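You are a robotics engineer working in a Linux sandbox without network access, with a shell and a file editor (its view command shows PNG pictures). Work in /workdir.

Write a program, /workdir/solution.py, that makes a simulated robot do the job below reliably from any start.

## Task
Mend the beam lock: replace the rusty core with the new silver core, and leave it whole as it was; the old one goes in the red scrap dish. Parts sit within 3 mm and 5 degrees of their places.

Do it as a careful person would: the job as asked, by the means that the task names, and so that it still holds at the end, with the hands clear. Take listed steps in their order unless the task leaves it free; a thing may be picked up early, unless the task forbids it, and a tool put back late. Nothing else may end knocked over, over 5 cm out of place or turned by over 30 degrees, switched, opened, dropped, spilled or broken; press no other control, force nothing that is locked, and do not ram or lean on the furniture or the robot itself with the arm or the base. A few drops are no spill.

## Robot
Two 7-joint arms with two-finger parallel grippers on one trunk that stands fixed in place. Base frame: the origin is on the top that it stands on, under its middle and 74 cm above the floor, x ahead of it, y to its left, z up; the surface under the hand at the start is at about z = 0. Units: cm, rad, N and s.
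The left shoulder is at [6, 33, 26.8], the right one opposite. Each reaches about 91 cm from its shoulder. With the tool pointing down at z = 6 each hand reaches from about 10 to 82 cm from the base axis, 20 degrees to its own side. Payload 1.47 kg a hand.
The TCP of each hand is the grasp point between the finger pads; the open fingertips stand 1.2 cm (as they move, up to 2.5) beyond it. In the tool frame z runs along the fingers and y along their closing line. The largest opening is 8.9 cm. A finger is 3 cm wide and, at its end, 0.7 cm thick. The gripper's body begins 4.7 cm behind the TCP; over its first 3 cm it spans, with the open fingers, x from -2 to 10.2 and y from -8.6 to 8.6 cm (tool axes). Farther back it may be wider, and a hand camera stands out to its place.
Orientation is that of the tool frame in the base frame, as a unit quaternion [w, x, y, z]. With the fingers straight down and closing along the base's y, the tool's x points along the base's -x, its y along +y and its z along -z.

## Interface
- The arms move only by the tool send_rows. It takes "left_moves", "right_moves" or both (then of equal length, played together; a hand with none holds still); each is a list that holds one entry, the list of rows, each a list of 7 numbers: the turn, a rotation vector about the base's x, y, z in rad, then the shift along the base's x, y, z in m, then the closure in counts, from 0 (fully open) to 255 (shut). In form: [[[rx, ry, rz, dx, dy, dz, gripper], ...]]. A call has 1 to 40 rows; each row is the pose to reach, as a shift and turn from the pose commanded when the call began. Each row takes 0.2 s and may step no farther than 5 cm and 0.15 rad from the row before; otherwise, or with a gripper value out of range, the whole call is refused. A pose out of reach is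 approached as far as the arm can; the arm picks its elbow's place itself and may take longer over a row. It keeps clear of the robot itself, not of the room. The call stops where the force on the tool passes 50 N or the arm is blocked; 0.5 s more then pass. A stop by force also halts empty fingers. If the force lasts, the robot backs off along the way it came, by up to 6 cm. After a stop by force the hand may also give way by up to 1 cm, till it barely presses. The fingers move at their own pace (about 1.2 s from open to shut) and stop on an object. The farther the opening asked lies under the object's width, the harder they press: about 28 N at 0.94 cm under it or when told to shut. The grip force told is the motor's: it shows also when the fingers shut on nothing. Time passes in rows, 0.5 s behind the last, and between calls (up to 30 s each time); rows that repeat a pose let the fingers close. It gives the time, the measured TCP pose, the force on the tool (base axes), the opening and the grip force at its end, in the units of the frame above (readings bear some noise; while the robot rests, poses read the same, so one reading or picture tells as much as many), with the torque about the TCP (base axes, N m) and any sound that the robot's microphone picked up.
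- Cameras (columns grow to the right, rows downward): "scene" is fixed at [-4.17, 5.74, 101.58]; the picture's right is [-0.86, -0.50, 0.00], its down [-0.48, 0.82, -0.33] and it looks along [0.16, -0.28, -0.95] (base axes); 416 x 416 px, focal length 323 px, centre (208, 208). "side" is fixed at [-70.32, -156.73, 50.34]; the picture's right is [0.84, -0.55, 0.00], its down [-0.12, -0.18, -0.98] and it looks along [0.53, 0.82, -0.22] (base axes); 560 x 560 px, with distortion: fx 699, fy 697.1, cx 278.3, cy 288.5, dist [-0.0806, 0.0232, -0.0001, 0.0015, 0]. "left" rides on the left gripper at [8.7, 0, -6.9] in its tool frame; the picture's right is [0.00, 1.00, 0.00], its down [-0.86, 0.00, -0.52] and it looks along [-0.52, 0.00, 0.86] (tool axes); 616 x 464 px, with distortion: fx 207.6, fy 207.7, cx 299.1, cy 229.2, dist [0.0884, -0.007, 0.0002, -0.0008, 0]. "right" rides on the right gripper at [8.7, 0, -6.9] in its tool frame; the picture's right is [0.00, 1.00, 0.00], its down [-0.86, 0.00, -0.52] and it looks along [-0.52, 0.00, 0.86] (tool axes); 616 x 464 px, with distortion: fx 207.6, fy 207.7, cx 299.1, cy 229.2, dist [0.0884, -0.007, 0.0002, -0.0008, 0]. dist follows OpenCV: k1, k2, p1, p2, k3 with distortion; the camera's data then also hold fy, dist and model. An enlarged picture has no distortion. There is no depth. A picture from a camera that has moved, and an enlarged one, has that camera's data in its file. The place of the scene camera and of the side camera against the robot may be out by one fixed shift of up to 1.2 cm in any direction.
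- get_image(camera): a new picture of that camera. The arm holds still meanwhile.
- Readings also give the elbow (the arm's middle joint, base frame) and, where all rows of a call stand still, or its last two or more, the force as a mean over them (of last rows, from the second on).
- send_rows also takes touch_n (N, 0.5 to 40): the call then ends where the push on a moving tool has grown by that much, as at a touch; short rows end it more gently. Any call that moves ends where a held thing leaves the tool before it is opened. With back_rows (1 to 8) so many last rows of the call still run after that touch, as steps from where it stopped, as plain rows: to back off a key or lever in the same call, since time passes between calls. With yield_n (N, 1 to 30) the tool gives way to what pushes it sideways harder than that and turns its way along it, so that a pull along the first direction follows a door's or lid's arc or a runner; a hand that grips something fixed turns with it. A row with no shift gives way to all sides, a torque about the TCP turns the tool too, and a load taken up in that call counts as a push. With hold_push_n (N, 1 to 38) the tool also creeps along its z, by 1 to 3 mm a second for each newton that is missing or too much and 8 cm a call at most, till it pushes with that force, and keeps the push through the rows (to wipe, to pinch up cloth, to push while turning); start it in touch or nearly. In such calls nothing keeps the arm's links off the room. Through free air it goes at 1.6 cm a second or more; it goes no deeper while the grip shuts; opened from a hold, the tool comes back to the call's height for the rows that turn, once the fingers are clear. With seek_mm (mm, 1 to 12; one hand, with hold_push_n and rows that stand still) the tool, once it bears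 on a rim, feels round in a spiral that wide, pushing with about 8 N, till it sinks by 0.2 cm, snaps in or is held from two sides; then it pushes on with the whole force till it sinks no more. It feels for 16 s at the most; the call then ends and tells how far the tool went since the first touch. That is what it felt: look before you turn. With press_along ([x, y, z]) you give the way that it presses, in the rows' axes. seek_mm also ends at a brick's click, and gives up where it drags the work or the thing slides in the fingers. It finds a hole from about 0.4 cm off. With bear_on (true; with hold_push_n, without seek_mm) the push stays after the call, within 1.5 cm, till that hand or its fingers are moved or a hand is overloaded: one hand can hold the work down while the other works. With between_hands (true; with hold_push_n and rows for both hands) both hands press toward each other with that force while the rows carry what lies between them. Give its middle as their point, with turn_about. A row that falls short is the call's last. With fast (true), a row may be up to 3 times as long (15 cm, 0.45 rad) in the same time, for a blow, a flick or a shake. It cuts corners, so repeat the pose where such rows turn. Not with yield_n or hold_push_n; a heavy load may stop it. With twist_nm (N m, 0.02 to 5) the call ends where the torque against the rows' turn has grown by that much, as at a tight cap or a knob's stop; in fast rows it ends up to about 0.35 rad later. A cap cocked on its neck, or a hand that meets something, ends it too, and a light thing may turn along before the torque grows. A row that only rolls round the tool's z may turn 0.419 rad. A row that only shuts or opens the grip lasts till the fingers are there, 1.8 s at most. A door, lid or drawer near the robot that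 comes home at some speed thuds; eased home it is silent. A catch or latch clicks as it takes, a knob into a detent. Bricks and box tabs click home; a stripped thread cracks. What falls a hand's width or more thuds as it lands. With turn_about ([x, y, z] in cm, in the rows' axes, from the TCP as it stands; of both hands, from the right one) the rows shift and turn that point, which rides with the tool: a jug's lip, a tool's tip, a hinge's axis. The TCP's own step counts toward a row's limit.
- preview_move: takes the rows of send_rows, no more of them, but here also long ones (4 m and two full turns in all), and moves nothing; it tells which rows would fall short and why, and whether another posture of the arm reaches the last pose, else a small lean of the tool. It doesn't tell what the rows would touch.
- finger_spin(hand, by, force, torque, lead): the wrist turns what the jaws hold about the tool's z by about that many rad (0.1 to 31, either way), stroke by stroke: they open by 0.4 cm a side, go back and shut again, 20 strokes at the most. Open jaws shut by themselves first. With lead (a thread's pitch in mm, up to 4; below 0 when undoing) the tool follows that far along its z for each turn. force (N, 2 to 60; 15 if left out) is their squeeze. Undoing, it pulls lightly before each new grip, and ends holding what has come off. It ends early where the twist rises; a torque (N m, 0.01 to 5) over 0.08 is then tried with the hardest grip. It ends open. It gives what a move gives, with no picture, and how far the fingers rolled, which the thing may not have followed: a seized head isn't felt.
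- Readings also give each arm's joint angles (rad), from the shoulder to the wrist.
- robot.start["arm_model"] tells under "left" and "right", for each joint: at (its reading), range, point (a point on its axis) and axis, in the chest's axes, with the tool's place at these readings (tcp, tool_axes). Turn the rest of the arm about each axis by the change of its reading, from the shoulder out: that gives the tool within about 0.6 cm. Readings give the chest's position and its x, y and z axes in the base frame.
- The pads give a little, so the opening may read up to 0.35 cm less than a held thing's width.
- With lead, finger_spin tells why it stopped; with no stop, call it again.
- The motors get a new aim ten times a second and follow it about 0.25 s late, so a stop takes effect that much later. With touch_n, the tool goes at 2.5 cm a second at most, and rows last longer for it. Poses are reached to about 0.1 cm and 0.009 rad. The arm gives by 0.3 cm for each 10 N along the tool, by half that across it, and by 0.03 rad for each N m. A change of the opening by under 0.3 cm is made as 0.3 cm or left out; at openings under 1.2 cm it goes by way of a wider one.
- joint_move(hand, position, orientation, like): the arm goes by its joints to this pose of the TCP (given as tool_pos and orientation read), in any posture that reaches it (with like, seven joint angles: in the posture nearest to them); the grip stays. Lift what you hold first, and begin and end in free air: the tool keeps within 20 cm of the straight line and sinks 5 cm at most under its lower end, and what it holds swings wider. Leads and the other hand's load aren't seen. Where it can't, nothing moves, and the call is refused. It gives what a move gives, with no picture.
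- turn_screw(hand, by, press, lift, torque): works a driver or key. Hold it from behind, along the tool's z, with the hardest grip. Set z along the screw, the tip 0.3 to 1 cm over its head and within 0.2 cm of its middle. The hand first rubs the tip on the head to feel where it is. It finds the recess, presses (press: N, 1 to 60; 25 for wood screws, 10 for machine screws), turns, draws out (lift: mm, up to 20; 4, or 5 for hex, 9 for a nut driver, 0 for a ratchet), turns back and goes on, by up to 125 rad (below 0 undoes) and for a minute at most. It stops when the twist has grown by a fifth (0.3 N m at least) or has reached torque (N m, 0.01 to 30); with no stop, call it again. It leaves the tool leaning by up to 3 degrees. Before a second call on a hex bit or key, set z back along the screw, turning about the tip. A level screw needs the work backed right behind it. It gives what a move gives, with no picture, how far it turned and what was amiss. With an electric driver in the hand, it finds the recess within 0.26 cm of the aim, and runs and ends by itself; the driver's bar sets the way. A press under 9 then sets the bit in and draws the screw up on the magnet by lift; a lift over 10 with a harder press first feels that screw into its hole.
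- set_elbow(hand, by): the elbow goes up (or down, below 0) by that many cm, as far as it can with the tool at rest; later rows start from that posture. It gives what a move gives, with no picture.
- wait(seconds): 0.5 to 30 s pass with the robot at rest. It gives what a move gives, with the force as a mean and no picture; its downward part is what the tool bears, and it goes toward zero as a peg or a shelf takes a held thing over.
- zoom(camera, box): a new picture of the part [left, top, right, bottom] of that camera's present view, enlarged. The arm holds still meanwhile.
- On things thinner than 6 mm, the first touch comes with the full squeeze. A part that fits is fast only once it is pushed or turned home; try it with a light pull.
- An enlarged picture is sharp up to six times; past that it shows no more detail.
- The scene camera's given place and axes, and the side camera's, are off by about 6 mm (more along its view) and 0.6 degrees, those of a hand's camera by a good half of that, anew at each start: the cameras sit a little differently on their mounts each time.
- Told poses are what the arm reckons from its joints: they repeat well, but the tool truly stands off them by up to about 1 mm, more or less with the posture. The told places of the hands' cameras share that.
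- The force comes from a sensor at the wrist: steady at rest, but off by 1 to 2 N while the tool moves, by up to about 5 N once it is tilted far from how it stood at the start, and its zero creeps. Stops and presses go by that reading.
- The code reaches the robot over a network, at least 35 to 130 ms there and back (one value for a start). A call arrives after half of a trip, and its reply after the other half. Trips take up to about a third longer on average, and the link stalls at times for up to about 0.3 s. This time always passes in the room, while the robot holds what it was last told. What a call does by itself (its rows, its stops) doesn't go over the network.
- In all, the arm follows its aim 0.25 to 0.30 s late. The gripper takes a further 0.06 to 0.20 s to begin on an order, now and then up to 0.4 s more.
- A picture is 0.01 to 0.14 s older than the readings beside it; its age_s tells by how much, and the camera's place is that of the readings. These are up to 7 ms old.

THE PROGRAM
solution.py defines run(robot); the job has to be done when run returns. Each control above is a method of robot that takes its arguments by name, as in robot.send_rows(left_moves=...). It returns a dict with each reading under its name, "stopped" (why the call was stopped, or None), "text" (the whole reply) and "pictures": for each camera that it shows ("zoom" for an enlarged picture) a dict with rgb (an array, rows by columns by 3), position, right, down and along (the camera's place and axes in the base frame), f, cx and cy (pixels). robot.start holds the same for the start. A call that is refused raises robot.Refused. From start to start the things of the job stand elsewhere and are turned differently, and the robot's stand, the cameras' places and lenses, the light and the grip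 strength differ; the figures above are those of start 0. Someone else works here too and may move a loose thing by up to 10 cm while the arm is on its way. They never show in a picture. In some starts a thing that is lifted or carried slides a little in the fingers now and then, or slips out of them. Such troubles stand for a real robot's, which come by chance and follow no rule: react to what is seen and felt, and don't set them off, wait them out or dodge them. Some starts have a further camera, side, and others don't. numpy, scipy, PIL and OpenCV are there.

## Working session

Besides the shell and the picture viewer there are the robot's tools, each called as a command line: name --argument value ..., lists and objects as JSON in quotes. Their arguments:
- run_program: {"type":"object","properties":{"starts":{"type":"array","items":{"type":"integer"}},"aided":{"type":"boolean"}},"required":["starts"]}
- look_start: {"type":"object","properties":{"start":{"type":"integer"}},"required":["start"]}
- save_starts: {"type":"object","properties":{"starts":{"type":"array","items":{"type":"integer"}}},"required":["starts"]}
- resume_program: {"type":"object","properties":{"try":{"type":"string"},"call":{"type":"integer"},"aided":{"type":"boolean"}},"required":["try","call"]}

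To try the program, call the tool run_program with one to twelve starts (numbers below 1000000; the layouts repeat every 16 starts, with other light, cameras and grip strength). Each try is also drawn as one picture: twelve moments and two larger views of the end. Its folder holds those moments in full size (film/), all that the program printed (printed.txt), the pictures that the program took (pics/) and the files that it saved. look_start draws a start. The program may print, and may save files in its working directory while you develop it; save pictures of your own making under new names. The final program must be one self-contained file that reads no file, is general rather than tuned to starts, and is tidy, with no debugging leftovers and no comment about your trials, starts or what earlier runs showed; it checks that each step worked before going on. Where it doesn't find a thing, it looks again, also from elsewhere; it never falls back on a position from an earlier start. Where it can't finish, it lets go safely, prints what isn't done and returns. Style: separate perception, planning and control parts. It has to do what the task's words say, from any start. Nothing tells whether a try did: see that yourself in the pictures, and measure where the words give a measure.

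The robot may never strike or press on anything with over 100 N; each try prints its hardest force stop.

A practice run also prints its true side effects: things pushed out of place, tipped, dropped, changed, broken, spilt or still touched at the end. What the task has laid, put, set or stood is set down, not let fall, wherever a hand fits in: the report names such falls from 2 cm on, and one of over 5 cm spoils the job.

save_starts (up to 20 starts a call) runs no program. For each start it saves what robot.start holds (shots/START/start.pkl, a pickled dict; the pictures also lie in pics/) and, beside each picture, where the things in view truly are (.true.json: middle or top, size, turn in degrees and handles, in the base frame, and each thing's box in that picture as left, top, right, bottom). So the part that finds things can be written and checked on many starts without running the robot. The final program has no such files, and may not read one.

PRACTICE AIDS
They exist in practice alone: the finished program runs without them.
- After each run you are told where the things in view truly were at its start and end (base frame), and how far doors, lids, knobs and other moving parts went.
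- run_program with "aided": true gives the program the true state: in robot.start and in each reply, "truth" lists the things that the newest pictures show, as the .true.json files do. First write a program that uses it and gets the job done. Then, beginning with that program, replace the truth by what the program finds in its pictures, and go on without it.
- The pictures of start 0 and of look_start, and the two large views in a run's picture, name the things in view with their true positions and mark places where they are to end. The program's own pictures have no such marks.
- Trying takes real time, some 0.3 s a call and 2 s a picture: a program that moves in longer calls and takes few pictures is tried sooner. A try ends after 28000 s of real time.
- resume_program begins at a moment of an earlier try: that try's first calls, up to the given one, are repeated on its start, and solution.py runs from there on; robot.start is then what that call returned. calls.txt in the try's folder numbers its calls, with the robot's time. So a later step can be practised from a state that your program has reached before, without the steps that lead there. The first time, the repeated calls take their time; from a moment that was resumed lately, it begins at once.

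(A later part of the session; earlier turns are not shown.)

View /workdir/dev/m331.png

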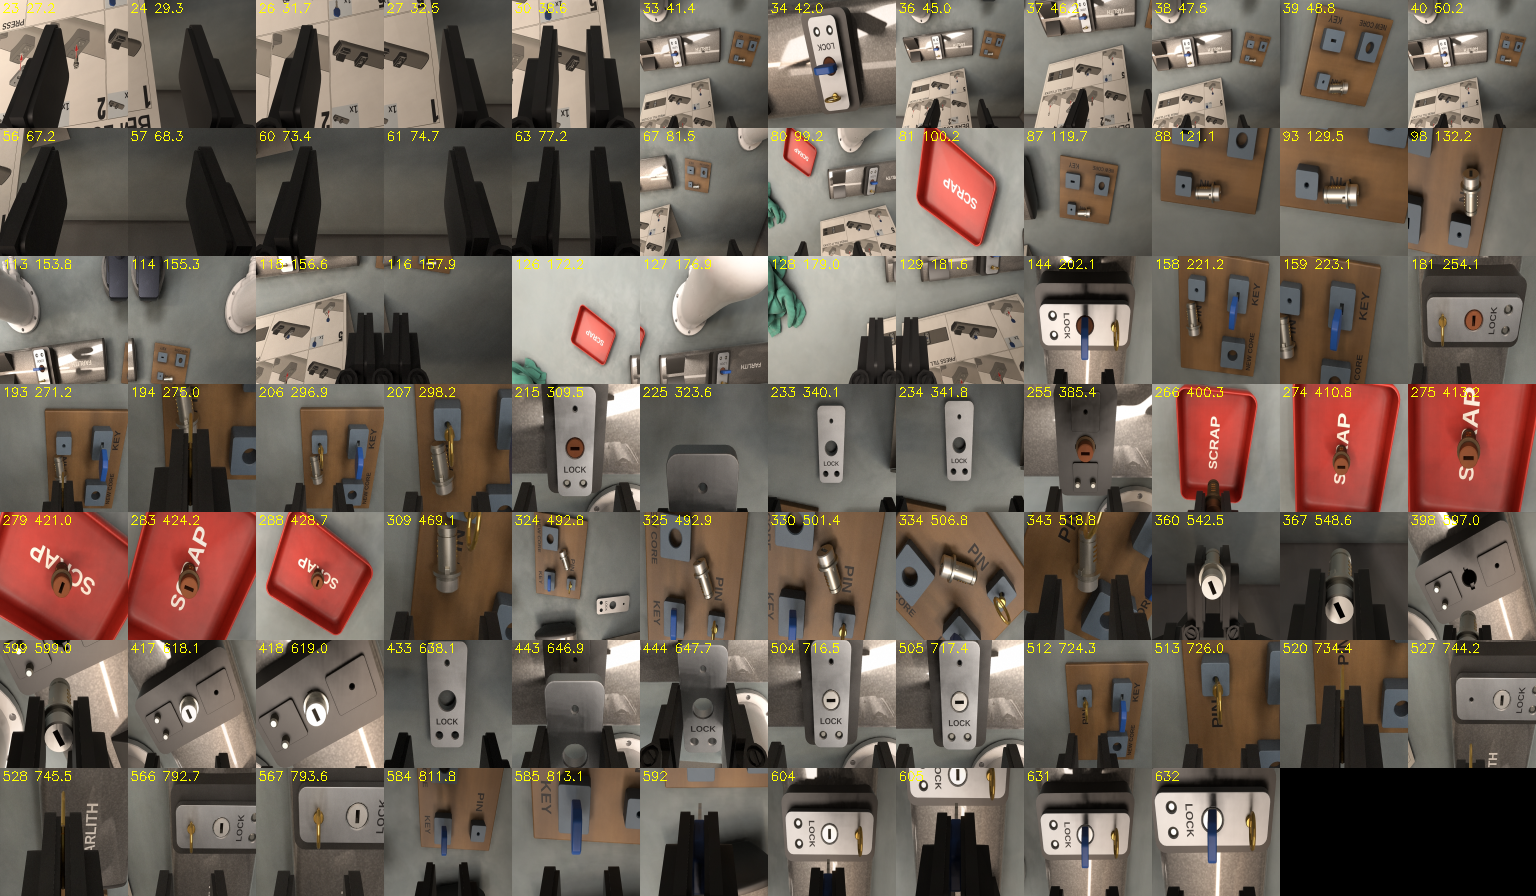

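View /workdir/dev/m335.png

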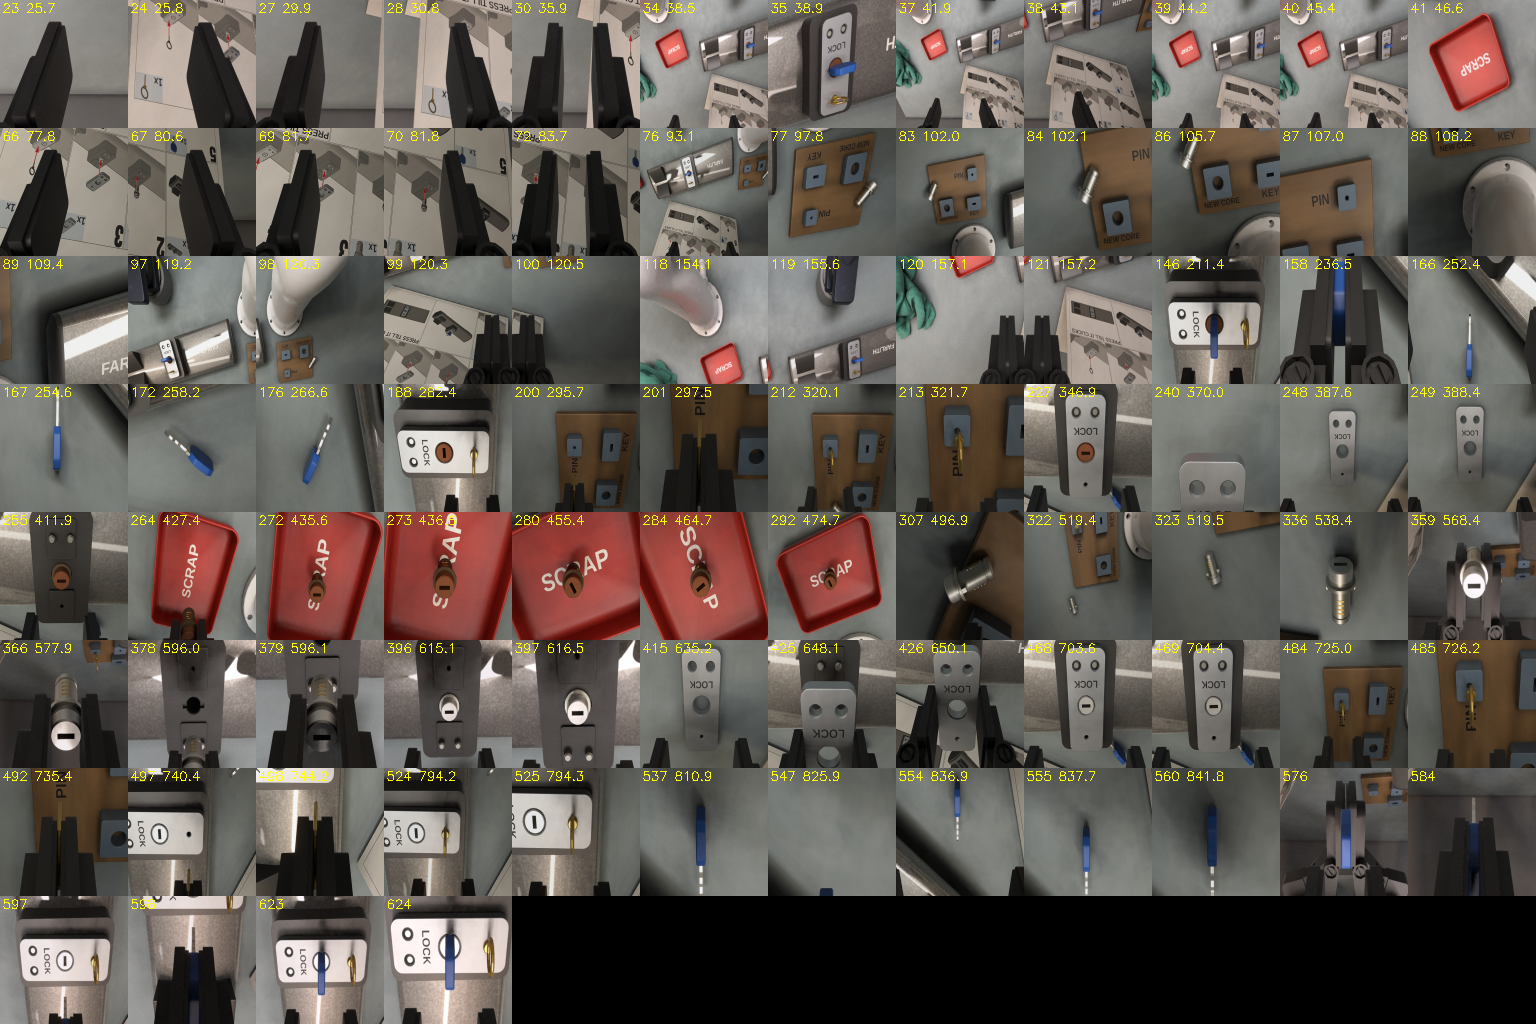

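```bash
cd /workdir; grep -n zoom runs/057_start331/calls.txt | sed -n 33,38p; sed -n 128,160p runs/057_start331/calls.txt | cut -c1-200 | tr '\n' ';'; python - <<'E'
import cv2,numpy as np
ims=[cv2.resize(cv2.imread(f'/workdir/runs/057_start331/pics/{k}_zoom.png'),(480,480)) for k in (144,158,159)]
cv2.imwrite('/workdir/dev/m.png',np.hstack(ims))
E
sed -n 1,400p src/d_control.py | grep -v "^\s*log("
```

```text
121:121 161.7 s zoom
133:133 184.6 s zoom
134:134 185.0 s zoom
153:153 211.2 s zoom
164:164 227.0 s zoom
165:165 227.5 s zoom
128 179.0 s send_rows;129 181.6 s send_rows;130 183.3 s send_rows;131 183.4 s preview_move;132 184.5 s send_rows;133 184.6 s zoom;134 185.0 s zoom;135 189.0 s send_rows;136 190.7 s joint_move;137 192.1 s joint_move;138 193.4 s joint_move;139 194.6 s joint_move;140 195.9 s joint_move;141 197.3 s joint_move;142 198.8 s joint_move;143 200.1 s joint_move;144 202.1 s joint_move;145 203.4 s joint_move;146 204.6 s joint_move;147 206.1 s joint_move;148 207.3 s joint_move;149 208.6 s joint_move;150 209.9 s joint_move;151 210.0 s preview_move;152 211.1 s send_rows;153 211.2 s zoom;154 212.9 s send_rows;155 215.6 s send_rows;156 217.3 s send_rows;157 219.5 s send_rows;158 221.2 s send_rows;159 223.1 s joint_move;160 224.4 s joint_move;

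# =============================================================================
# Control
# =============================================================================

class Lost(Failure):
    """The held part has left the fingers."""


class Struck(Failure):
    """A travelling arm has met something."""


class NoWay(Failure):
    """An arm can't get to a pose."""


class Missing(Failure):
    """A search of the whole table has been in vain."""


class Rig:
    """The robot: passes calls on and keeps both hands' readings fresh."""

    def __init__(self, robot, planner):
        self.robot, self.planner = robot, planner
        self.hands = {side: Hand(self, side) for side in SIDES}
        self.sounds = ""

    @property
    def snapped(self):
        return "snap" in self.sounds

    def call(self, control, **arguments):
        reply = getattr(self.robot, control)(**arguments)
        for hand in self.hands.values():
            hand.read(reply)
        self.sounds += str(reply.get("heard") or "")
        return reply

    def check_holds(self, reply):
        for hand in self.hands.values():
            hand.check_hold(str(reply["stopped"]))


class Hand:
    """One arm with its gripper."""

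    # Over longer steps, a joint move may end in another posture than the one asked for.
    JOINT_STEPS = np.array([0.4, 0.4, 0.4, 0.4, 0.45, 0.4, 1.0])
    # Leashes and berths for joint paths: a held part is kept low and near, and things far, as well as can be.
    LEASHES = [(8, 3), (12, 3), (18, 3), (100, 3), (100, 1.2)]

    def __init__(self, rig, side):
        self.rig, self.side = rig, side
        self.arm = rig.planner.arms[side]
        self.read(rig.robot.start)
        self.aim = self.pose        # the pose last commanded
        self.closure = 255 * (1 - min(self.opening / FULL_OPENING, 1))
        self.part, self.hold = None, None       # what it holds, and how
        self.width, self.slant = None, DOWN     # the opening on that, and the tool's axes for setting it down
        self.stopped = None

    @property
    def other(self):
        return self.rig.hands[other_side(self.side)]

    def read(self, reply):
        if self.side + "_tool_pos" in reply:
            w, x, y, z = reply[self.side + "_orientation"]
            self.pose = Pose(reply[self.side + "_tool_pos"], Rotation.from_quat([x, y, z, w]).as_matrix())
            self.force = np.array(reply[self.side + "_force"], float)
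            self.opening = reply[self.side + "_grip_width"]
            self.joints = np.array(reply[self.side + "_joint angles"], float)

    def check_hold(self, stop):
        if self.part and (self.opening < 0.1 or ("left the tool" in stop and self.other.side + " hand" not in stop)):
            part, self.part = self.part, None
            if part.base is self:
                part.lose()
                part.fallen = True
                raise Lost(f"the {part.name} left the fingers")

    # ---- straight moves

    def rows(self, poses):
        return [[*map(float, np.r_[rotvec(pose.rot @ self.aim.rot.T), (pose.pos - self.aim.pos) / 100, self.closure])]
                for pose in poses]

    def play(self, poses, **options):
        """Goes through some poses, a row each. Tells whether it got to the last without a stop."""
        reply = self.rig.call("send_rows", **{self.side + "_moves": [self.rows(poses)]}, **options)
        arrived = not reply["stopped"] and not any("out of reach" in key for key in reply)
        self.aim, self.stopped = poses[-1] if arrived else self.pose, reply["stopped"]
        if not arrived and not options: log('   rows', reply["stopped"], [k for k in reply if 'reach' in k])
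        self.rig.check_holds(reply)
        return arrived

    def move(self, pose, step=1.5, rest=0, **options):
        """Goes straight to a pose, in steps of a length, and rests there for some rows."""
        shift, turn = pose.pos - self.aim.pos, rotvec(pose.rot @ self.aim.rot.T)
        count = int(np.clip(np.ceil(max(np.linalg.norm(shift) / step, np.linalg.norm(turn) / 0.1)), 1, 37))
        return self.play([Pose(self.aim.pos + share * shift, spin(turn, share) @ self.aim.rot)
                          for share in np.arange(1, count) / count] + [pose] * (1 + rest), **options)

    def slide(self, by, step=1.0, **options):
        return self.move(self.aim.shifted(by), step, **options)

    def settle(self, pose, within=0.07):
        """In free air: goes to a pose and corrects until the readings agree."""
        self.move(pose, rest=1)
        for _ in range(3):
            distance, angle = self.pose.gap(pose)
            if distance < within and angle < 0.012:
                break
            if distance > 0.25 or angle > 0.02:
                self.aim = self.pose
                self.move(pose, rest=1)
            else:
                self.move(self.aim.shifted(0.6 * (pose.pos - self.pose.pos)), rest=1)
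        if self.pose.gap(pose)[0] > 0.4 or self.pose.gap(pose)[1] > 0.04:
            raise Failure(f"the {self.side} hand can't reach its pose")

    # ---- the fingers

    def set_opening(self, opening):
        closure = float(np.clip(255 * (1 - opening / FULL_OPENING), 0, 255))
        if closure != self.closure:
            self.closure = closure
            self.move(self.aim, rest=2)

    def grasp(self, part, hold, least, most):
        """Shuts on a part. Tells whether the fingers stopped at a width that it has."""
        self.set_opening(0)
        if not least < self.opening < most:
            return False
        local = self.aim.inverse() @ part.pose
        if hold is not Hold.BODY:       # the pads bring the part's axis into their middle plane
            axis = local.rot[:, 2]
            squared = Rotation.from_rotvec(np.cross(axis, unit(axis * [1, 0, 1]))).as_matrix()
            local = Pose(local.pos * [1, 0, 1], squared @ local.rot)
        part.put(local, self)
        self.slant = self.rig.planner.slant(part, hold, self.aim)
        part.fallen = False
        self.part, self.hold, self.width = part, hold, self.opening
        return True

    def release(self, opening):
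        if self.part and self.part.base is self:
            self.part.put(self.part.pose)
        self.part = None
        self.set_opening(opening)

    # ---- moves in contact

    def press(self, limit, zero, floor):
        """Pushes down in small steps, easing off side loads, until a force limit or a height.

        What has snapped in is pushed on to its stop, with less force."""
        load = self.force - zero
        for _ in range(45):
            snapped = self.rig.snapped
            if self.pose.pos[2] < floor:
                break
            self.slide([0.02 * load[0], 0.02 * load[1], -0.1])
            load = self.force - zero
            if load[2] > (min(limit, 11) if snapped else limit):
                break
        self.move(self.pose)

    def feel_down(self, floor):
        """Goes down gently until the tool bears on something. Tells whether it does above a height."""
        zero = self.force
        if self.slide((floor - self.aim.pos[2]) * UP, 0.1, touch_n=4):
            return False
        self.press(5, zero, floor)
        return True

    # ---- long moves

    @property
    def load(self):
        """Balls that cover the held part, in the tool frame."""
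        return [[*self.part.local(ball[:3]), ball[3]] for ball in self.part.balls] if self.part else []

    def travel(self, poses, later=(), beside_other=False):
        """Goes to the first pose, in a posture from which the others are in reach, and later ones if it can be."""
        planner = self.rig.planner
        if not beside_other:
            self.other.rest()
        other = (self.other.joints, self.other.opening)
        postures, worths = planner.choices(self.side, poses, later, self.opening, self.joints, other)

        def serves(joints, best):
            worth = planner.worth(self.side, joints, poses, later, self.opening, other)[0]
            return worth > max(best - (0.45 if self.part else 0.2), min(best - 0.1, 0.3))

        def arrived(best):
            return serves(self.joints[None], best) and "every row is in reach" in self.preview(poses)

        if len(postures):
            ways = planner.glides(self.side, self.joints, self.aim, poses[0], self.opening, other, self.load)
            way = next((way for way, joints in itertools.islice(ways, 3) if serves(joints, worths[0])), None)
            if way and self.glide(way) and arrived(worths[0]):
                return self.settle(poses[0], 0.2)
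            if way: log('   glide no good', self.side, len(way))
        tried = []
        if len(postures) and worths[0] < 0.6 and "no clear posture" in self.preview(poses):
            postures = []
        for joints, worth in zip(postures, worths):
            if len(tried) < 5 and all(np.abs(joints - old).max() > 0.5 for old in tried):
                tried.append(joints)
                if self.go_by_joints(joints) and arrived(worth):
                    return self.settle(poses[0], 0.2)
        planner.dead_ends.append((self.side, poses[-1]))
        raise NoWay(f"the {self.side} arm finds no way to {np.round(poses[-1].pos)}")

    def glide(self, way):
        """Takes the tool along a way. Tells whether the arm could follow it."""
        for k in range(0, len(way), 20):
            if not self.play(way[k:k + 20]):
                if self.met_something:
                    nearest = min(range(1, len(way)), key=lambda j: way[j].gap(self.pose)[0])
                    self.give_way(way[nearest].pos - way[nearest - 1].pos)
                return False
        return True

    @property
    def met_something(self):
        """Whether the last move was stopped by a thing, and not by the robot's care for itself."""
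        return bool(self.stopped) and " near " not in self.stopped and "left the tool" not in self.stopped

    def give_way(self, motion):
        """Backs off from something that stopped the arm, and keeps clear of that place from now on."""
        ahead, place = unit(motion - 1e-3 * UP), self.pose.pos
        self.rig.planner.room.fixed.append(box(place + 3 * ahead, [1, 1, 1]))
        self.slide(-5 * ahead, touch_n=10)
        raise Struck(f"the {self.side} arm met something at {np.round(place)}")

    def preview(self, poses):
        return self.rig.call("preview_move", **{self.side + "_moves": [self.rows(poses)]})["text"]

    def rest(self):
        goal = np.r_[Planner.REST[:6], self.joints[6]]
        if np.abs(self.joints - goal).max() > 0.3 and not self.go_by_joints(goal):
            raise Failure(f"the {self.side} arm can't get out of the way")

    def go_by_joints(self, goal):
        """Takes the tool to where a posture has it; plans anew where the arm strays from the path."""
        for _ in range(4):
            ways = (self.rig.planner.path(self.side, self.joints, goal, self.opening,
                                          (self.other.joints, self.other.opening), self.load, leash, berth)
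                    for leash, berth in (self.LEASHES if self.part else self.LEASHES[-2:]))
            way = next(filter(None, ways), None)
            if way is None:
                return False
            steps = [joints for a, b in zip(way, way[1:])
                     for joints in np.linspace(a, b, 2 + int(np.abs((b - a) / self.JOINT_STEPS).max()))[1:]]
            before = self.joints
            if all(self.step_by_joints(joints) for joints in steps) or np.abs(self.joints - before).max() < 0.05:
                break
        distance, angle = self.pose.gap(self.arm.tool(goal))
        return distance < 1 and angle < 0.05

    def step_by_joints(self, joints):
        pose, before = self.arm.tool(joints), self.pose
        x, y, z, w = Rotation.from_matrix(pose.rot).as_quat().tolist()
        try:
            reply = self.rig.call("joint_move", hand=self.side, position=pose.pos.tolist(),
                                  orientation=[w, x, y, z], like=joints.tolist())
        except self.rig.robot.Refused:
            return False
        self.aim, self.stopped = self.pose if reply["stopped"] else pose, reply["stopped"]
        if reply["stopped"] or np.abs(self.joints - joints).max() > 0.3: log('   jm', reply["stopped"], self.joints - joints)
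        self.rig.check_holds(reply)
        if self.met_something:
            self.give_way(pose.pos - before.pos)
        return not self.stopped and np.abs(self.joints - joints).max() < 0.5
```

View /workdir/dev/m.png

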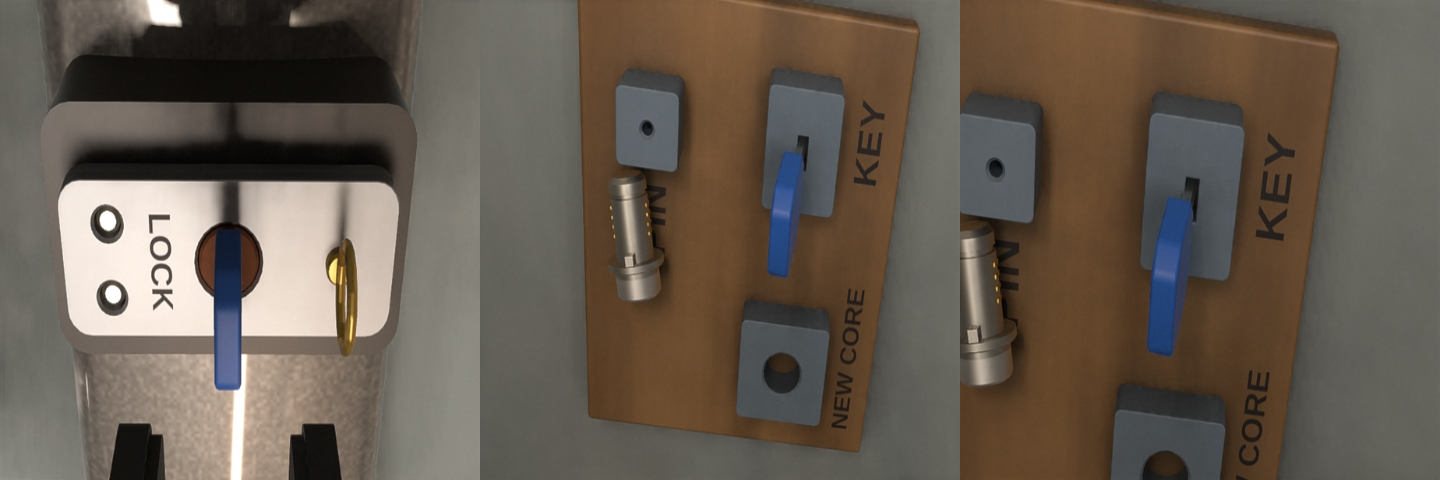

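run_program --starts '[337,338,339,340,341,342,343,344,345,346]'

```text
start 337: the program ran to its end; ended at 736 s after 546 calls; force stops 0; side effects: none; picture: runs/058_start337/film.png
truly, at the start (base frame, cm): carrier beam middle [20.5, 17.7, 4.2], turned -96.0 degrees; new silver core middle [25.8, 54.3, 0.9], turned -13.0 degrees; retaining plate middle [20.5, 17.7, 8.1], turned -96.0 degrees; ring pin middle [23.3, 17.4, 8.5], turned -96.0 degrees; blue key middle [20.5, 17.7, 8.8], turned -96.0 degrees; rusty core middle [20.5, 17.7, 6.9], turned -96.0 degrees; scrap dish top [12.8, -15.2, 0.4], turned -87.0 degrees; beam lock leaflet middle [41.9, 21.6, 13.3], turned -83.0 degrees; core stand middle [19.8, 46.5, 1.2], turned -88.0 degrees
truly, at the end (base frame, cm): carrier beam middle [20.5, 17.7, 4.2], turned -96.0 degrees; new silver core middle [20.5, 17.7, 6.9], turned 84.0 degrees; retaining plate middle [20.5, 17.7, 8.1], turned -96.0 degrees; ring pin middle [23.3, 17.4, 8.5], turned -96.0 degrees; blue key middle [20.5, 17.7, 8.8], turned -97.0 degrees; rusty core middle [12.9, -15.2, 2.0], turned 87.0 degrees; scrap dish top [12.8, -15.2, 0.4], turned -87.0 degrees; beam lock leaflet middle [41.9, 21.6, 13.3], turned -83.0 degrees; green t-shirt middle [31.3, -44.7, 4.1], its own corners (two of the hem, then the upper outer ends) [[44.4, -44.8, 0.3], [29.7, -47.1, 0.2], [40.9, -34.2, 0.1], [39.8, -51.4, 0.1]], the middle of its top edge [18.2, -42.1, 0.8], 13% lying open
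The new core is in the lock, the lock is whole again, and the rusty core is in the scrap dish.

start 338: the program ran to its end; ended at 700 s after 549 calls; force stops 0; side effects: none; picture: runs/058_start338/film.png
truly, at the start (base frame, cm): carrier beam middle [21.2, -21.8, 4.2], turned -89.0 degrees; new silver core middle [19.9, 16.1, 0.8], turned 22.0 degrees; retaining plate middle [21.2, -21.8, 8.1], turned -89.0 degrees; ring pin middle [24.0, -21.8, 8.5], turned -89.0 degrees; blue key middle [21.2, -21.8, 8.8], turned -89.0 degrees; beam lock leaflet middle [44.5, -24.3, 13.3], turned -94.0 degrees; red scrap dish middle [18.3, -55.3, 1.5], turned -96.0 degrees; green t-shirt middle [31.3, -84.7, 4.1], its own corners (two of the hem, then the upper outer ends) [[44.4, -84.8, 0.3], [29.7, -87.1, 0.2], [41.0, -74.2, 0.1], [39.8, -91.4, 0.1]], the middle of its top edge [18.3, -82.1, 0.8], 13% lying open; core stand middle [18.6, 7.4, 1.2], turned -81.0 degrees
truly, at the end (base frame, cm): carrier beam middle [21.2, -21.8, 4.2], turned -89.0 degrees; new silver core middle [21.2, -21.8, 6.9], turned 91.0 degrees; retaining plate middle [21.2, -21.8, 8.1], turned -89.0 degrees; ring pin middle [24.0, -21.8, 8.5], turned -90.0 degrees; blue key middle [21.2, -21.9, 8.8], turned -90.0 degrees; rusty core middle [18.4, -55.2, 2.0], turned 174.0 degrees; scrap dish top [18.3, -55.3, 0.4], turned -96.0 degrees; beam lock leaflet middle [44.5, -24.3, 13.3], turned -94.0 degrees
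truly, parts that move: brown carton back bottom flap turns from 90 (shut) to 0 (open) degrees: 0 at the start, 0 to 0 on the way, 0 at the end; brown carton right bottom flap turns from 90 (shut) to 0 (open) degrees: -0 at the start, -0 to -0 on the way, -0 at the end; brown carton left bottom flap turns from 90 (shut) to 0 (open) degrees: 0 at the start, 0 to 0 on the way, 0 at the end; brown carton front bottom flap turns from 90 (shut) to 0 (open) degrees: 0 at the start, 0 to 0 on the way, 0 at the end
The new core is in the lock, the lock is whole again, and the rusty core is in the scrap dish.

start 339: the program ran to its end; ended at 658 s after 535 calls; force stops 0; side effects: none; picture: runs/058_start339/film.png
truly, at the start (base frame, cm): carrier beam middle [23.5, -13.8, 4.2], turned -81.0 degrees; new silver core middle [26.4, 28.1, 0.9], turned -83.0 degrees; retaining plate middle [23.5, -13.8, 8.1], turned -81.0 degrees; ring pin middle [26.3, -13.4, 8.5], turned -81.0 degrees; blue key middle [23.5, -13.8, 8.8], turned -81.0 degrees; rusty core middle [23.5, -13.8, 6.9], turned -81.0 degrees; scrap dish top [17.3, -47.2, 0.4], turned -112.0 degrees; beam lock leaflet middle [43.8, -11.5, 13.3], turned -88.0 degrees; green t-shirt middle [31.3, -74.7, 4.1], its own corners (two of the hem, then the upper outer ends) [[44.4, -74.8, 0.3], [29.7, -77.1, 0.2], [41.0, -64.2, 0.1], [39.8, -81.4, 0.1]], the middle of its top edge [18.3, -72.1, 0.8], 13% lying open; red scrap dish middle [17.3, -47.2, 1.5], turned -112.0 degrees
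truly, at the end (base frame, cm): carrier beam middle [23.5, -13.8, 4.2], turned -81.0 degrees; new silver core middle [23.5, -13.8, 6.9], turned -81.0 degrees; retaining plate middle [23.5, -13.8, 8.1], turned -82.0 degrees; ring pin middle [26.3, -13.4, 8.5], turned -82.0 degrees; blue key middle [23.5, -13.8, 8.8], turned -83.0 degrees; rusty core middle [17.2, -47.1, 2.0], turned 167.0 degrees; scrap dish top [17.3, -47.2, 0.4], turned -112.0 degrees; beam lock leaflet middle [43.8, -11.5, 13.3], turned -88.0 degrees
The new core is in the lock, the lock is whole again, and the rusty core is in the scrap dish.

start 340: the program ran to its end; ended at 776 s after 569 calls; force stops 0; side effects: none; picture: runs/058_start340/film.png
truly, at the start (base frame, cm): carrier beam middle [13.6, -2.7, 4.2], turned -84.0 degrees; new silver core middle [24.5, 26.8, 1.8], turned -15.0 degrees; retaining plate middle [13.6, -2.7, 8.1], turned -84.0 degrees; ring pin middle [16.4, -2.5, 8.5], turned -84.0 degrees; blue key middle [13.6, -2.7, 8.8], turned -84.0 degrees; rusty core middle [13.6, -2.7, 6.9], turned -84.0 degrees; scrap dish top [18.8, -36.3, 0.4], turned -77.0 degrees; beam lock leaflet middle [43.6, -1.8, 13.3], turned -75.0 degrees; core stand middle [20.9, 28.7, 1.2], turned -95.0 degrees
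truly, at the end (base frame, cm): carrier beam middle [13.6, -2.7, 4.2], turned -84.0 degrees; new silver core middle [13.6, -2.7, 6.9], turned 96.0 degrees; retaining plate middle [13.6, -2.7, 8.1], turned -84.0 degrees; ring pin middle [16.4, -2.4, 8.5], turned -84.0 degrees; blue key middle [13.6, -2.7, 8.8], turned -83.0 degrees; rusty core middle [18.8, -36.1, 2.0], turned -71.0 degrees; scrap dish top [18.8, -36.3, 0.4], turned -77.0 degrees
The new core is in the lock, the lock is whole again, and the rusty core is in the scrap dish.

start 341: the program ran to its end; ended at 807 s after 584 calls; force stops 0; side effects: none; picture: runs/058_start341/film.png
truly, at the start (base frame, cm): carrier beam middle [20.7, 15.1, 4.2], turned -97.0 degrees; new silver core middle [24.1, 49.7, 0.8], turned 11.0 degrees; retaining plate middle [20.7, 15.1, 8.1], turned -97.0 degrees; ring pin middle [23.5, 14.7, 8.5], turned -97.0 degrees; blue key middle [20.7, 15.1, 8.8], turned -97.0 degrees; rusty core middle [20.7, 15.1, 6.9], turned -97.0 degrees; scrap dish top [21.5, -17.4, 0.4], turned -59.0 degrees; beam lock leaflet middle [44.9, 20.6, 13.3], turned -91.0 degrees; core stand middle [17.6, 49.3, 1.2], turned -95.0 degrees; red scrap dish middle [21.5, -17.4, 1.5], turned -59.0 degrees
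truly, at the end (base frame, cm): carrier beam middle [20.7, 15.1, 4.2], turned -97.0 degrees; new silver core middle [20.7, 15.1, 6.9], turned 82.0 degrees; retaining plate middle [20.7, 15.1, 8.1], turned -97.0 degrees; ring pin middle [23.4, 14.7, 8.5], turned -98.0 degrees; blue key middle [20.7, 15.1, 8.8], turned -99.0 degrees; rusty core middle [21.5, -17.6, 2.0], turned -156.0 degrees; scrap dish top [21.5, -17.4, 0.4], turned -59.0 degrees; beam lock leaflet middle [44.9, 20.6, 13.3], turned -91.0 degrees; green t-shirt middle [31.3, -44.7, 4.1], its own corners (two of the hem, then the upper outer ends) [[44.4, -44.8, 0.3], [29.7, -47.1, 0.2], [41.0, -34.2, 0.1], [39.8, -51.4, 0.1]], the middle of its top edge [18.3, -42.1, 0.8], 13% lying open
The new core is in the lock, the lock is whole again, and the rusty core is in the scrap dish.

start 342: the program ran to its end; ended at 760 s after 575 calls; force stops 0; side effects: none; picture: runs/058_start342/film.png
truly, at the start (base frame, cm): carrier beam middle [14.5, -4.4, 4.2], turned -96.0 degrees; new silver core middle [28.3, 28.3, 0.8], turned -41.0 degrees; retaining plate middle [14.5, -4.4, 8.1], turned -96.0 degrees; ring pin middle [17.3, -4.7, 8.5], turned -96.0 degrees; blue key middle [14.5, -4.4, 8.8], turned -96.0 degrees; scrap dish top [18.4, -35.0, 0.4], turned -100.0 degrees; beam lock leaflet middle [42.6, -7.1, 13.3], turned -93.0 degrees; red scrap dish middle [18.4, -35.0, 1.5], turned -100.0 degrees; core stand middle [21.4, 27.9, 1.2], turned -99.0 degrees; green t-shirt middle [31.3, -64.7, 4.1], its own corners (two of the hem, then the upper outer ends) [[44.4, -64.8, 0.3], [29.7, -67.1, 0.2], [40.9, -54.2, 0.1], [39.8, -71.4, 0.1]], the middle of its top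 edge [18.2, -62.1, 0.8], 13% lying open
truly, at the end (base frame, cm): carrier beam middle [14.5, -4.4, 4.2], turned -96.0 degrees; new silver core middle [14.5, -4.4, 6.9], turned 84.0 degrees; retaining plate middle [14.5, -4.4, 8.1], turned -96.0 degrees; ring pin middle [17.3, -4.7, 8.5], turned -96.0 degrees; blue key middle [14.5, -4.4, 8.8], turned -95.0 degrees; scrap dish top [18.4, -35.0, 0.4], turned -100.0 degrees; beam lock leaflet middle [42.6, -7.1, 13.3], turned -93.0 degrees
The new core is in the lock, the lock is whole again, and the rusty core is in the scrap dish.

start 343: the program ran to its end; ended at 724 s after 573 calls; force stops 0; side effects: none; picture: runs/058_start343/film.png
truly, at the start (base frame, cm): carrier beam middle [23.0, -14.8, 4.2], turned -90.0 degrees; new silver core middle [19.4, 20.5, 1.8], turned -18.0 degrees; retaining plate middle [23.0, -14.8, 8.1], turned -90.0 degrees; ring pin middle [25.8, -14.8, 8.5], turned -90.0 degrees; blue key middle [23.0, -14.8, 8.8], turned -90.0 degrees; rusty core middle [23.0, -14.8, 6.9], turned -90.0 degrees; scrap dish top [17.1, -46.2, 0.4], turned -80.0 degrees; beam lock leaflet middle [45.7, -17.7, 13.3], turned -94.0 degrees; red scrap dish middle [17.1, -46.2, 1.5], turned -80.0 degrees; green t-shirt middle [31.3, -74.7, 4.1], its own corners (two of the hem, then the upper outer ends) [[44.4, -74.8, 0.3], [29.7, -77.1, 0.2], [40.9, -64.2, 0.1], [39.8, -81.4, 0.1]], the middle of its top edge [18.2, -72.1, 0.8], 13% lying open
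truly, at the end (base frame, cm): carrier beam middle [22.9, -14.7, 4.2], turned -90.0 degrees; new silver core middle [22.9, -14.7, 6.9], turned -90.0 degrees; retaining plate middle [22.9, -14.7, 8.1], turned -90.0 degrees; ring pin middle [25.7, -14.7, 8.5], turned -91.0 degrees; blue key middle [22.9, -14.7, 8.8], turned -91.0 degrees; rusty core middle [17.1, -46.1, 2.0], turned 99.0 degrees; scrap dish top [17.1, -46.2, 0.4], turned -80.0 degrees; beam lock leaflet middle [45.7, -17.7, 13.3], turned -94.0 degrees
The new core is in the lock, the lock is whole again, and the rusty core is in the scrap dish.

start 344: the program ran to its end; ended at 721 s after 560 calls; force stops 0; side effects: none; picture: runs/058_start344/film.png
truly, at the start (base frame, cm): carrier beam middle [24.5, -13.6, 4.2], turned -88.0 degrees; new silver core middle [26.2, 21.5, 0.9], turned 129.0 degrees; retaining plate middle [24.5, -13.6, 8.1], turned -88.0 degrees; ring pin middle [27.3, -13.5, 8.5], turned -88.0 degrees; blue key middle [24.5, -13.6, 8.8], turned -88.0 degrees; rusty core middle [24.5, -13.6, 6.9], turned -88.0 degrees; scrap dish top [20.0, -44.1, 0.4], turned -98.0 degrees; beam lock leaflet middle [45.5, -9.2, 13.3], turned -88.0 degrees; red scrap dish middle [20.0, -44.1, 1.5], turned -98.0 degrees; green t-shirt middle [31.3, -74.7, 4.1], its own corners (two of the hem, then the upper outer ends) [[44.4, -74.8, 0.3], [29.7, -77.1, 0.2], [40.9, -64.2, 0.1], [39.8, -81.4, 0.1]], the middle of its top edge [18.2, -72.1, 0.8], 13% lying open
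truly, at the end (base frame, cm): carrier beam middle [24.5, -13.6, 4.2], turned -88.0 degrees; new silver core middle [24.5, -13.6, 6.9], turned 92.0 degrees; retaining plate middle [24.5, -13.6, 8.1], turned -89.0 degrees; ring pin middle [27.3, -13.5, 8.5], turned -87.0 degrees; blue key middle [24.5, -13.5, 8.8], turned -87.0 degrees; rusty core middle [20.1, -44.0, 2.0], turned 174.0 degrees; scrap dish top [20.0, -44.1, 0.4], turned -98.0 degrees; beam lock leaflet middle [45.5, -9.2, 13.3], turned -88.0 degrees
The new core is in the lock, the lock is whole again, and the rusty core is in the scrap dish.

start 345: the program ran to its end; ended at 903 s after 655 calls; force stops 0; side effects: none; picture: runs/058_start345/film.png
truly, at the start (base frame, cm): carrier beam middle [16.5, -4.7, 4.2], turned -90.0 degrees; new silver core middle [18.1, 36.3, 0.9], turned -94.0 degrees; retaining plate middle [16.5, -4.7, 8.1], turned -90.0 degrees; ring pin middle [19.3, -4.7, 8.5], turned -90.0 degrees; blue key middle [16.5, -4.7, 8.8], turned -90.0 degrees; scrap dish top [20.6, -33.5, 0.4], turned -96.0 degrees; beam lock leaflet middle [41.4, 1.0, 13.3], turned -91.0 degrees; red scrap dish middle [20.6, -33.5, 1.5], turned -96.0 degrees; core stand middle [20.4, 26.1, 1.2], turned -70.0 degrees; green t-shirt middle [31.3, -64.7, 4.1], its own corners (two of the hem, then the upper outer ends) [[44.4, -64.8, 0.3], [29.7, -67.1, 0.2], [41.0, -54.2, 0.1], [39.8, -71.4, 0.1]], the middle of its top edge [18.3, -62.1, 0.8], 13% lying open
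truly, at the end (base frame, cm): carrier beam middle [16.5, -4.6, 4.2], turned -90.0 degrees; new silver core middle [16.5, -4.6, 6.9], turned -89.0 degrees; retaining plate middle [16.5, -4.6, 8.1], turned -90.0 degrees; ring pin middle [19.3, -4.6, 8.5], turned -90.0 degrees; blue key middle [16.5, -4.6, 8.8], turned -90.0 degrees; scrap dish top [20.6, -33.5, 0.4], turned -96.0 degrees
The new core is in the lock, the lock is whole again, and the rusty core is in the scrap dish.

start 346: the simulator could not run this start; take another
```

```bash
cd /workdir; cmp solution.py runs/058_start345/solution.py && echo same; python - <<'E'
import glob,cv2,numpy as np
rows=[]
for s in (342,345):
    fs=sorted(glob.glob(f'runs/058_start{s}/pics/*_zoom.png'))
    red=[]
    for f in fs:
        im=cv2.imread(f).astype(float); b,g,r=im.transpose(2,0,1)
        if ((r>1.8*g)&(r>1.8*b)).mean()>0.15: red.append(f)
    ims=[]
    for f in red[-2:]:
        im=cv2.resize(cv2.imread(f),(360,360),interpolation=cv2.INTER_AREA); cv2.putText(im,f'{s} {f.split("/")[-1][:3]}',(4,16),0,0.55,(0,255,255),1); ims.append(im)
    film=cv2.imread(f'runs/058_start{s}/film.png')
    ims.append(cv2.resize(film[600:],(int(film.shape[1]*360/(film.shape[0]-600)),360)))
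    rows.append(np.hstack(ims))
cv2.imwrite('dev/m.png',np.vstack(rows))
E
```

```text
same
```

View /workdir/dev/m.png

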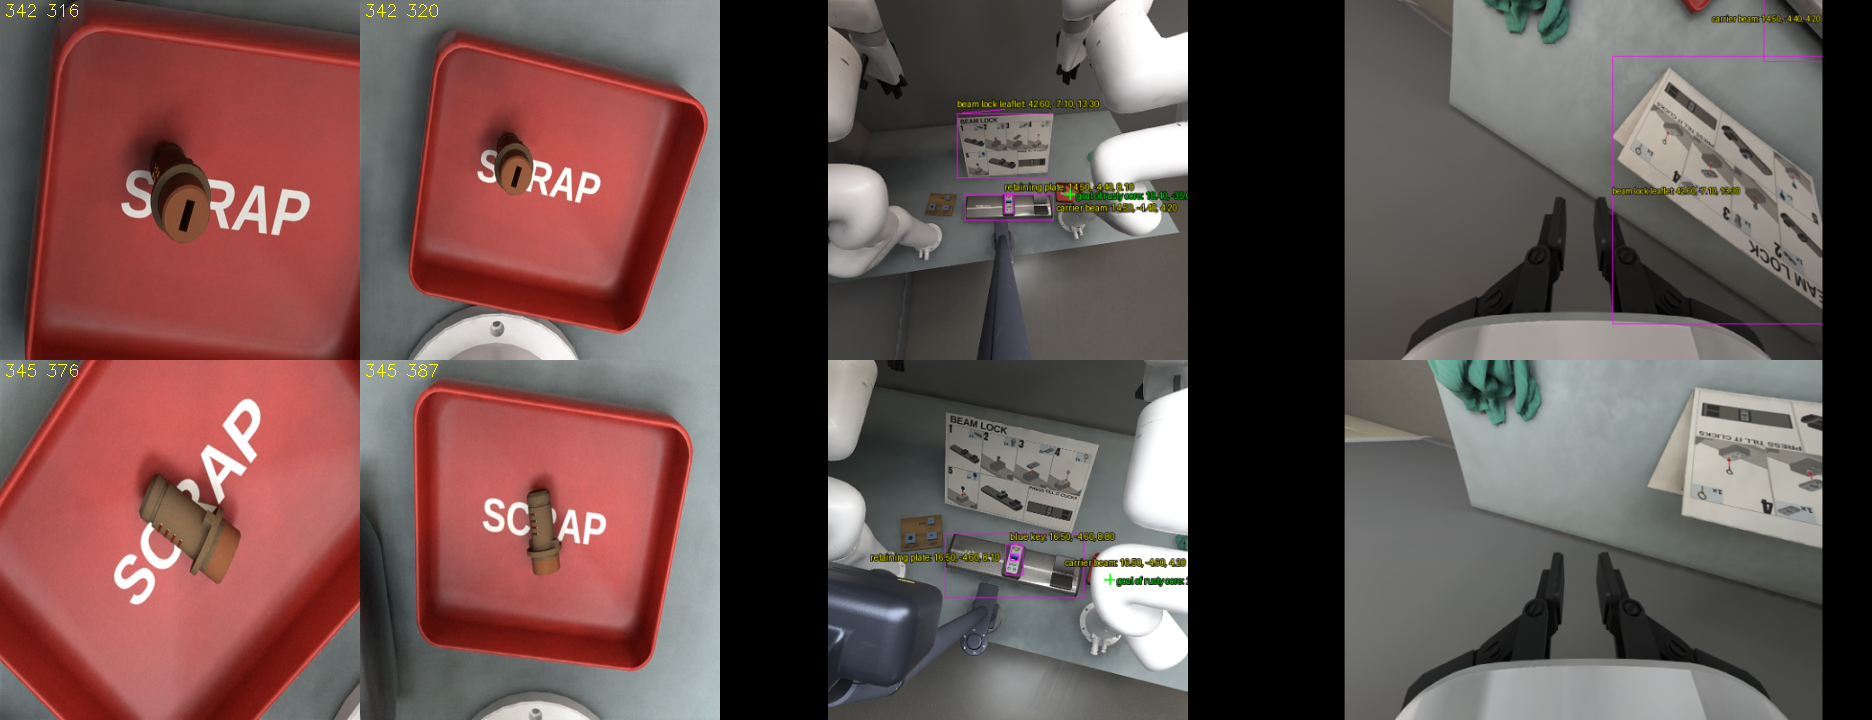

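run_program --starts '[362]'

```text
start 362: the program ran to its end; ended at 758 s after 586 calls; force stops 0; side effects: none; picture: runs/059_start362/film.png
truly, at the start (base frame, cm): carrier beam middle [22.2, 16.9, 4.2], turned -95.0 degrees; new silver core middle [18.6, 56.1, 0.8], turned 100.0 degrees; retaining plate middle [22.2, 16.9, 8.1], turned -95.0 degrees; ring pin middle [25.0, 16.7, 8.5], turned -95.0 degrees; blue key middle [22.2, 16.9, 8.8], turned -95.0 degrees; rusty core middle [22.2, 16.9, 6.9], turned -95.0 degrees; scrap dish top [13.2, -16.5, 0.4], turned -75.0 degrees; beam lock leaflet middle [43.7, 11.4, 13.3], turned -96.0 degrees; core stand middle [19.3, 48.6, 1.2], turned -83.0 degrees; red scrap dish middle [13.2, -16.5, 1.5], turned -75.0 degrees
truly, at the end (base frame, cm): carrier beam middle [22.2, 16.9, 4.2], turned -95.0 degrees; new silver core middle [22.2, 16.9, 6.9], turned 85.0 degrees; retaining plate middle [22.2, 16.9, 8.1], turned -95.0 degrees; ring pin middle [25.0, 16.7, 8.5], turned -95.0 degrees; blue key middle [22.2, 16.9, 8.8], turned -97.0 degrees; rusty core middle [13.1, -16.5, 2.0], turned -170.0 degrees; scrap dish top [13.2, -16.5, 0.4], turned -75.0 degrees; beam lock leaflet middle [43.7, 11.4, 13.3], turned -96.0 degrees; green t-shirt middle [31.3, -44.7, 4.1], its own corners (two of the hem, then the upper outer ends) [[44.4, -44.8, 0.3], [29.7, -47.1, 0.2], [41.0, -34.2, 0.1], [39.8, -51.4, 0.1]], the middle of its top edge [18.3, -42.1, 0.8], 13% lying open
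truly, parts that move: brown carton back bottom flap turns from 90 (shut) to 0 (open) degrees: 0 at the start, 0 to 0 on the way, 0 at the end; brown carton right bottom flap turns from 90 (shut) to 0 (open) degrees: -0 at the start, -0 to -0 on the way, -0 at the end; brown carton left bottom flap turns from 90 (shut) to 0 (open) degrees: 0 at the start, 0 to 0 on the way, 0 at the end; brown carton front bottom flap turns from 90 (shut) to 0 (open) degrees: 0 at the start, 0 to 0 on the way, 0 at the end
The new core is in the lock, the lock is whole again, and the rusty core is in the scrap dish.
```

```bash
cd /workdir; for d in runs/057_* runs/058_* runs/059_*; do echo -n "$d $(ls $d/pics/*_zoom.png 2>/dev/null | wc -l); "; done; echo; python - <<'E'
import glob,cv2,numpy as np
out=[]
for d in ('057_start333','058_start345'):
    fs=sorted(glob.glob(f'runs/{d}/pics/*_zoom.png'))
    ims=[]
    for f in fs[28:]:
        k=int(f.split('/')[-1][:3]); im=cv2.resize(cv2.imread(f),(96,96),interpolation=cv2.INTER_AREA)
        cv2.putText(im,f'{k}',(2,11),0,0.4,(0,255,255),1); ims.append(im)
    n=16
    while len(ims)%n: ims.append(np.zeros((96,96,3),np.uint8))
    out+= [np.hstack(ims[i:i+n]) for i in range(0,len(ims),n)]+[np.full((8,96*n,3),255,np.uint8)]
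cv2.imwrite('dev/m.png',np.vstack(out))
E
```

```text
runs/057_start331 82; runs/057_start332 78; runs/057_start333 96; runs/057_start334 79; runs/057_start335 88; runs/057_start336 83; runs/058_start337 86; runs/058_start338 77; runs/058_start339 83; runs/058_start340 78; runs/058_start341 85; runs/058_start342 86; runs/058_start343 82; runs/058_start344 82; runs/058_start345 106; runs/059_start362 87; 
```

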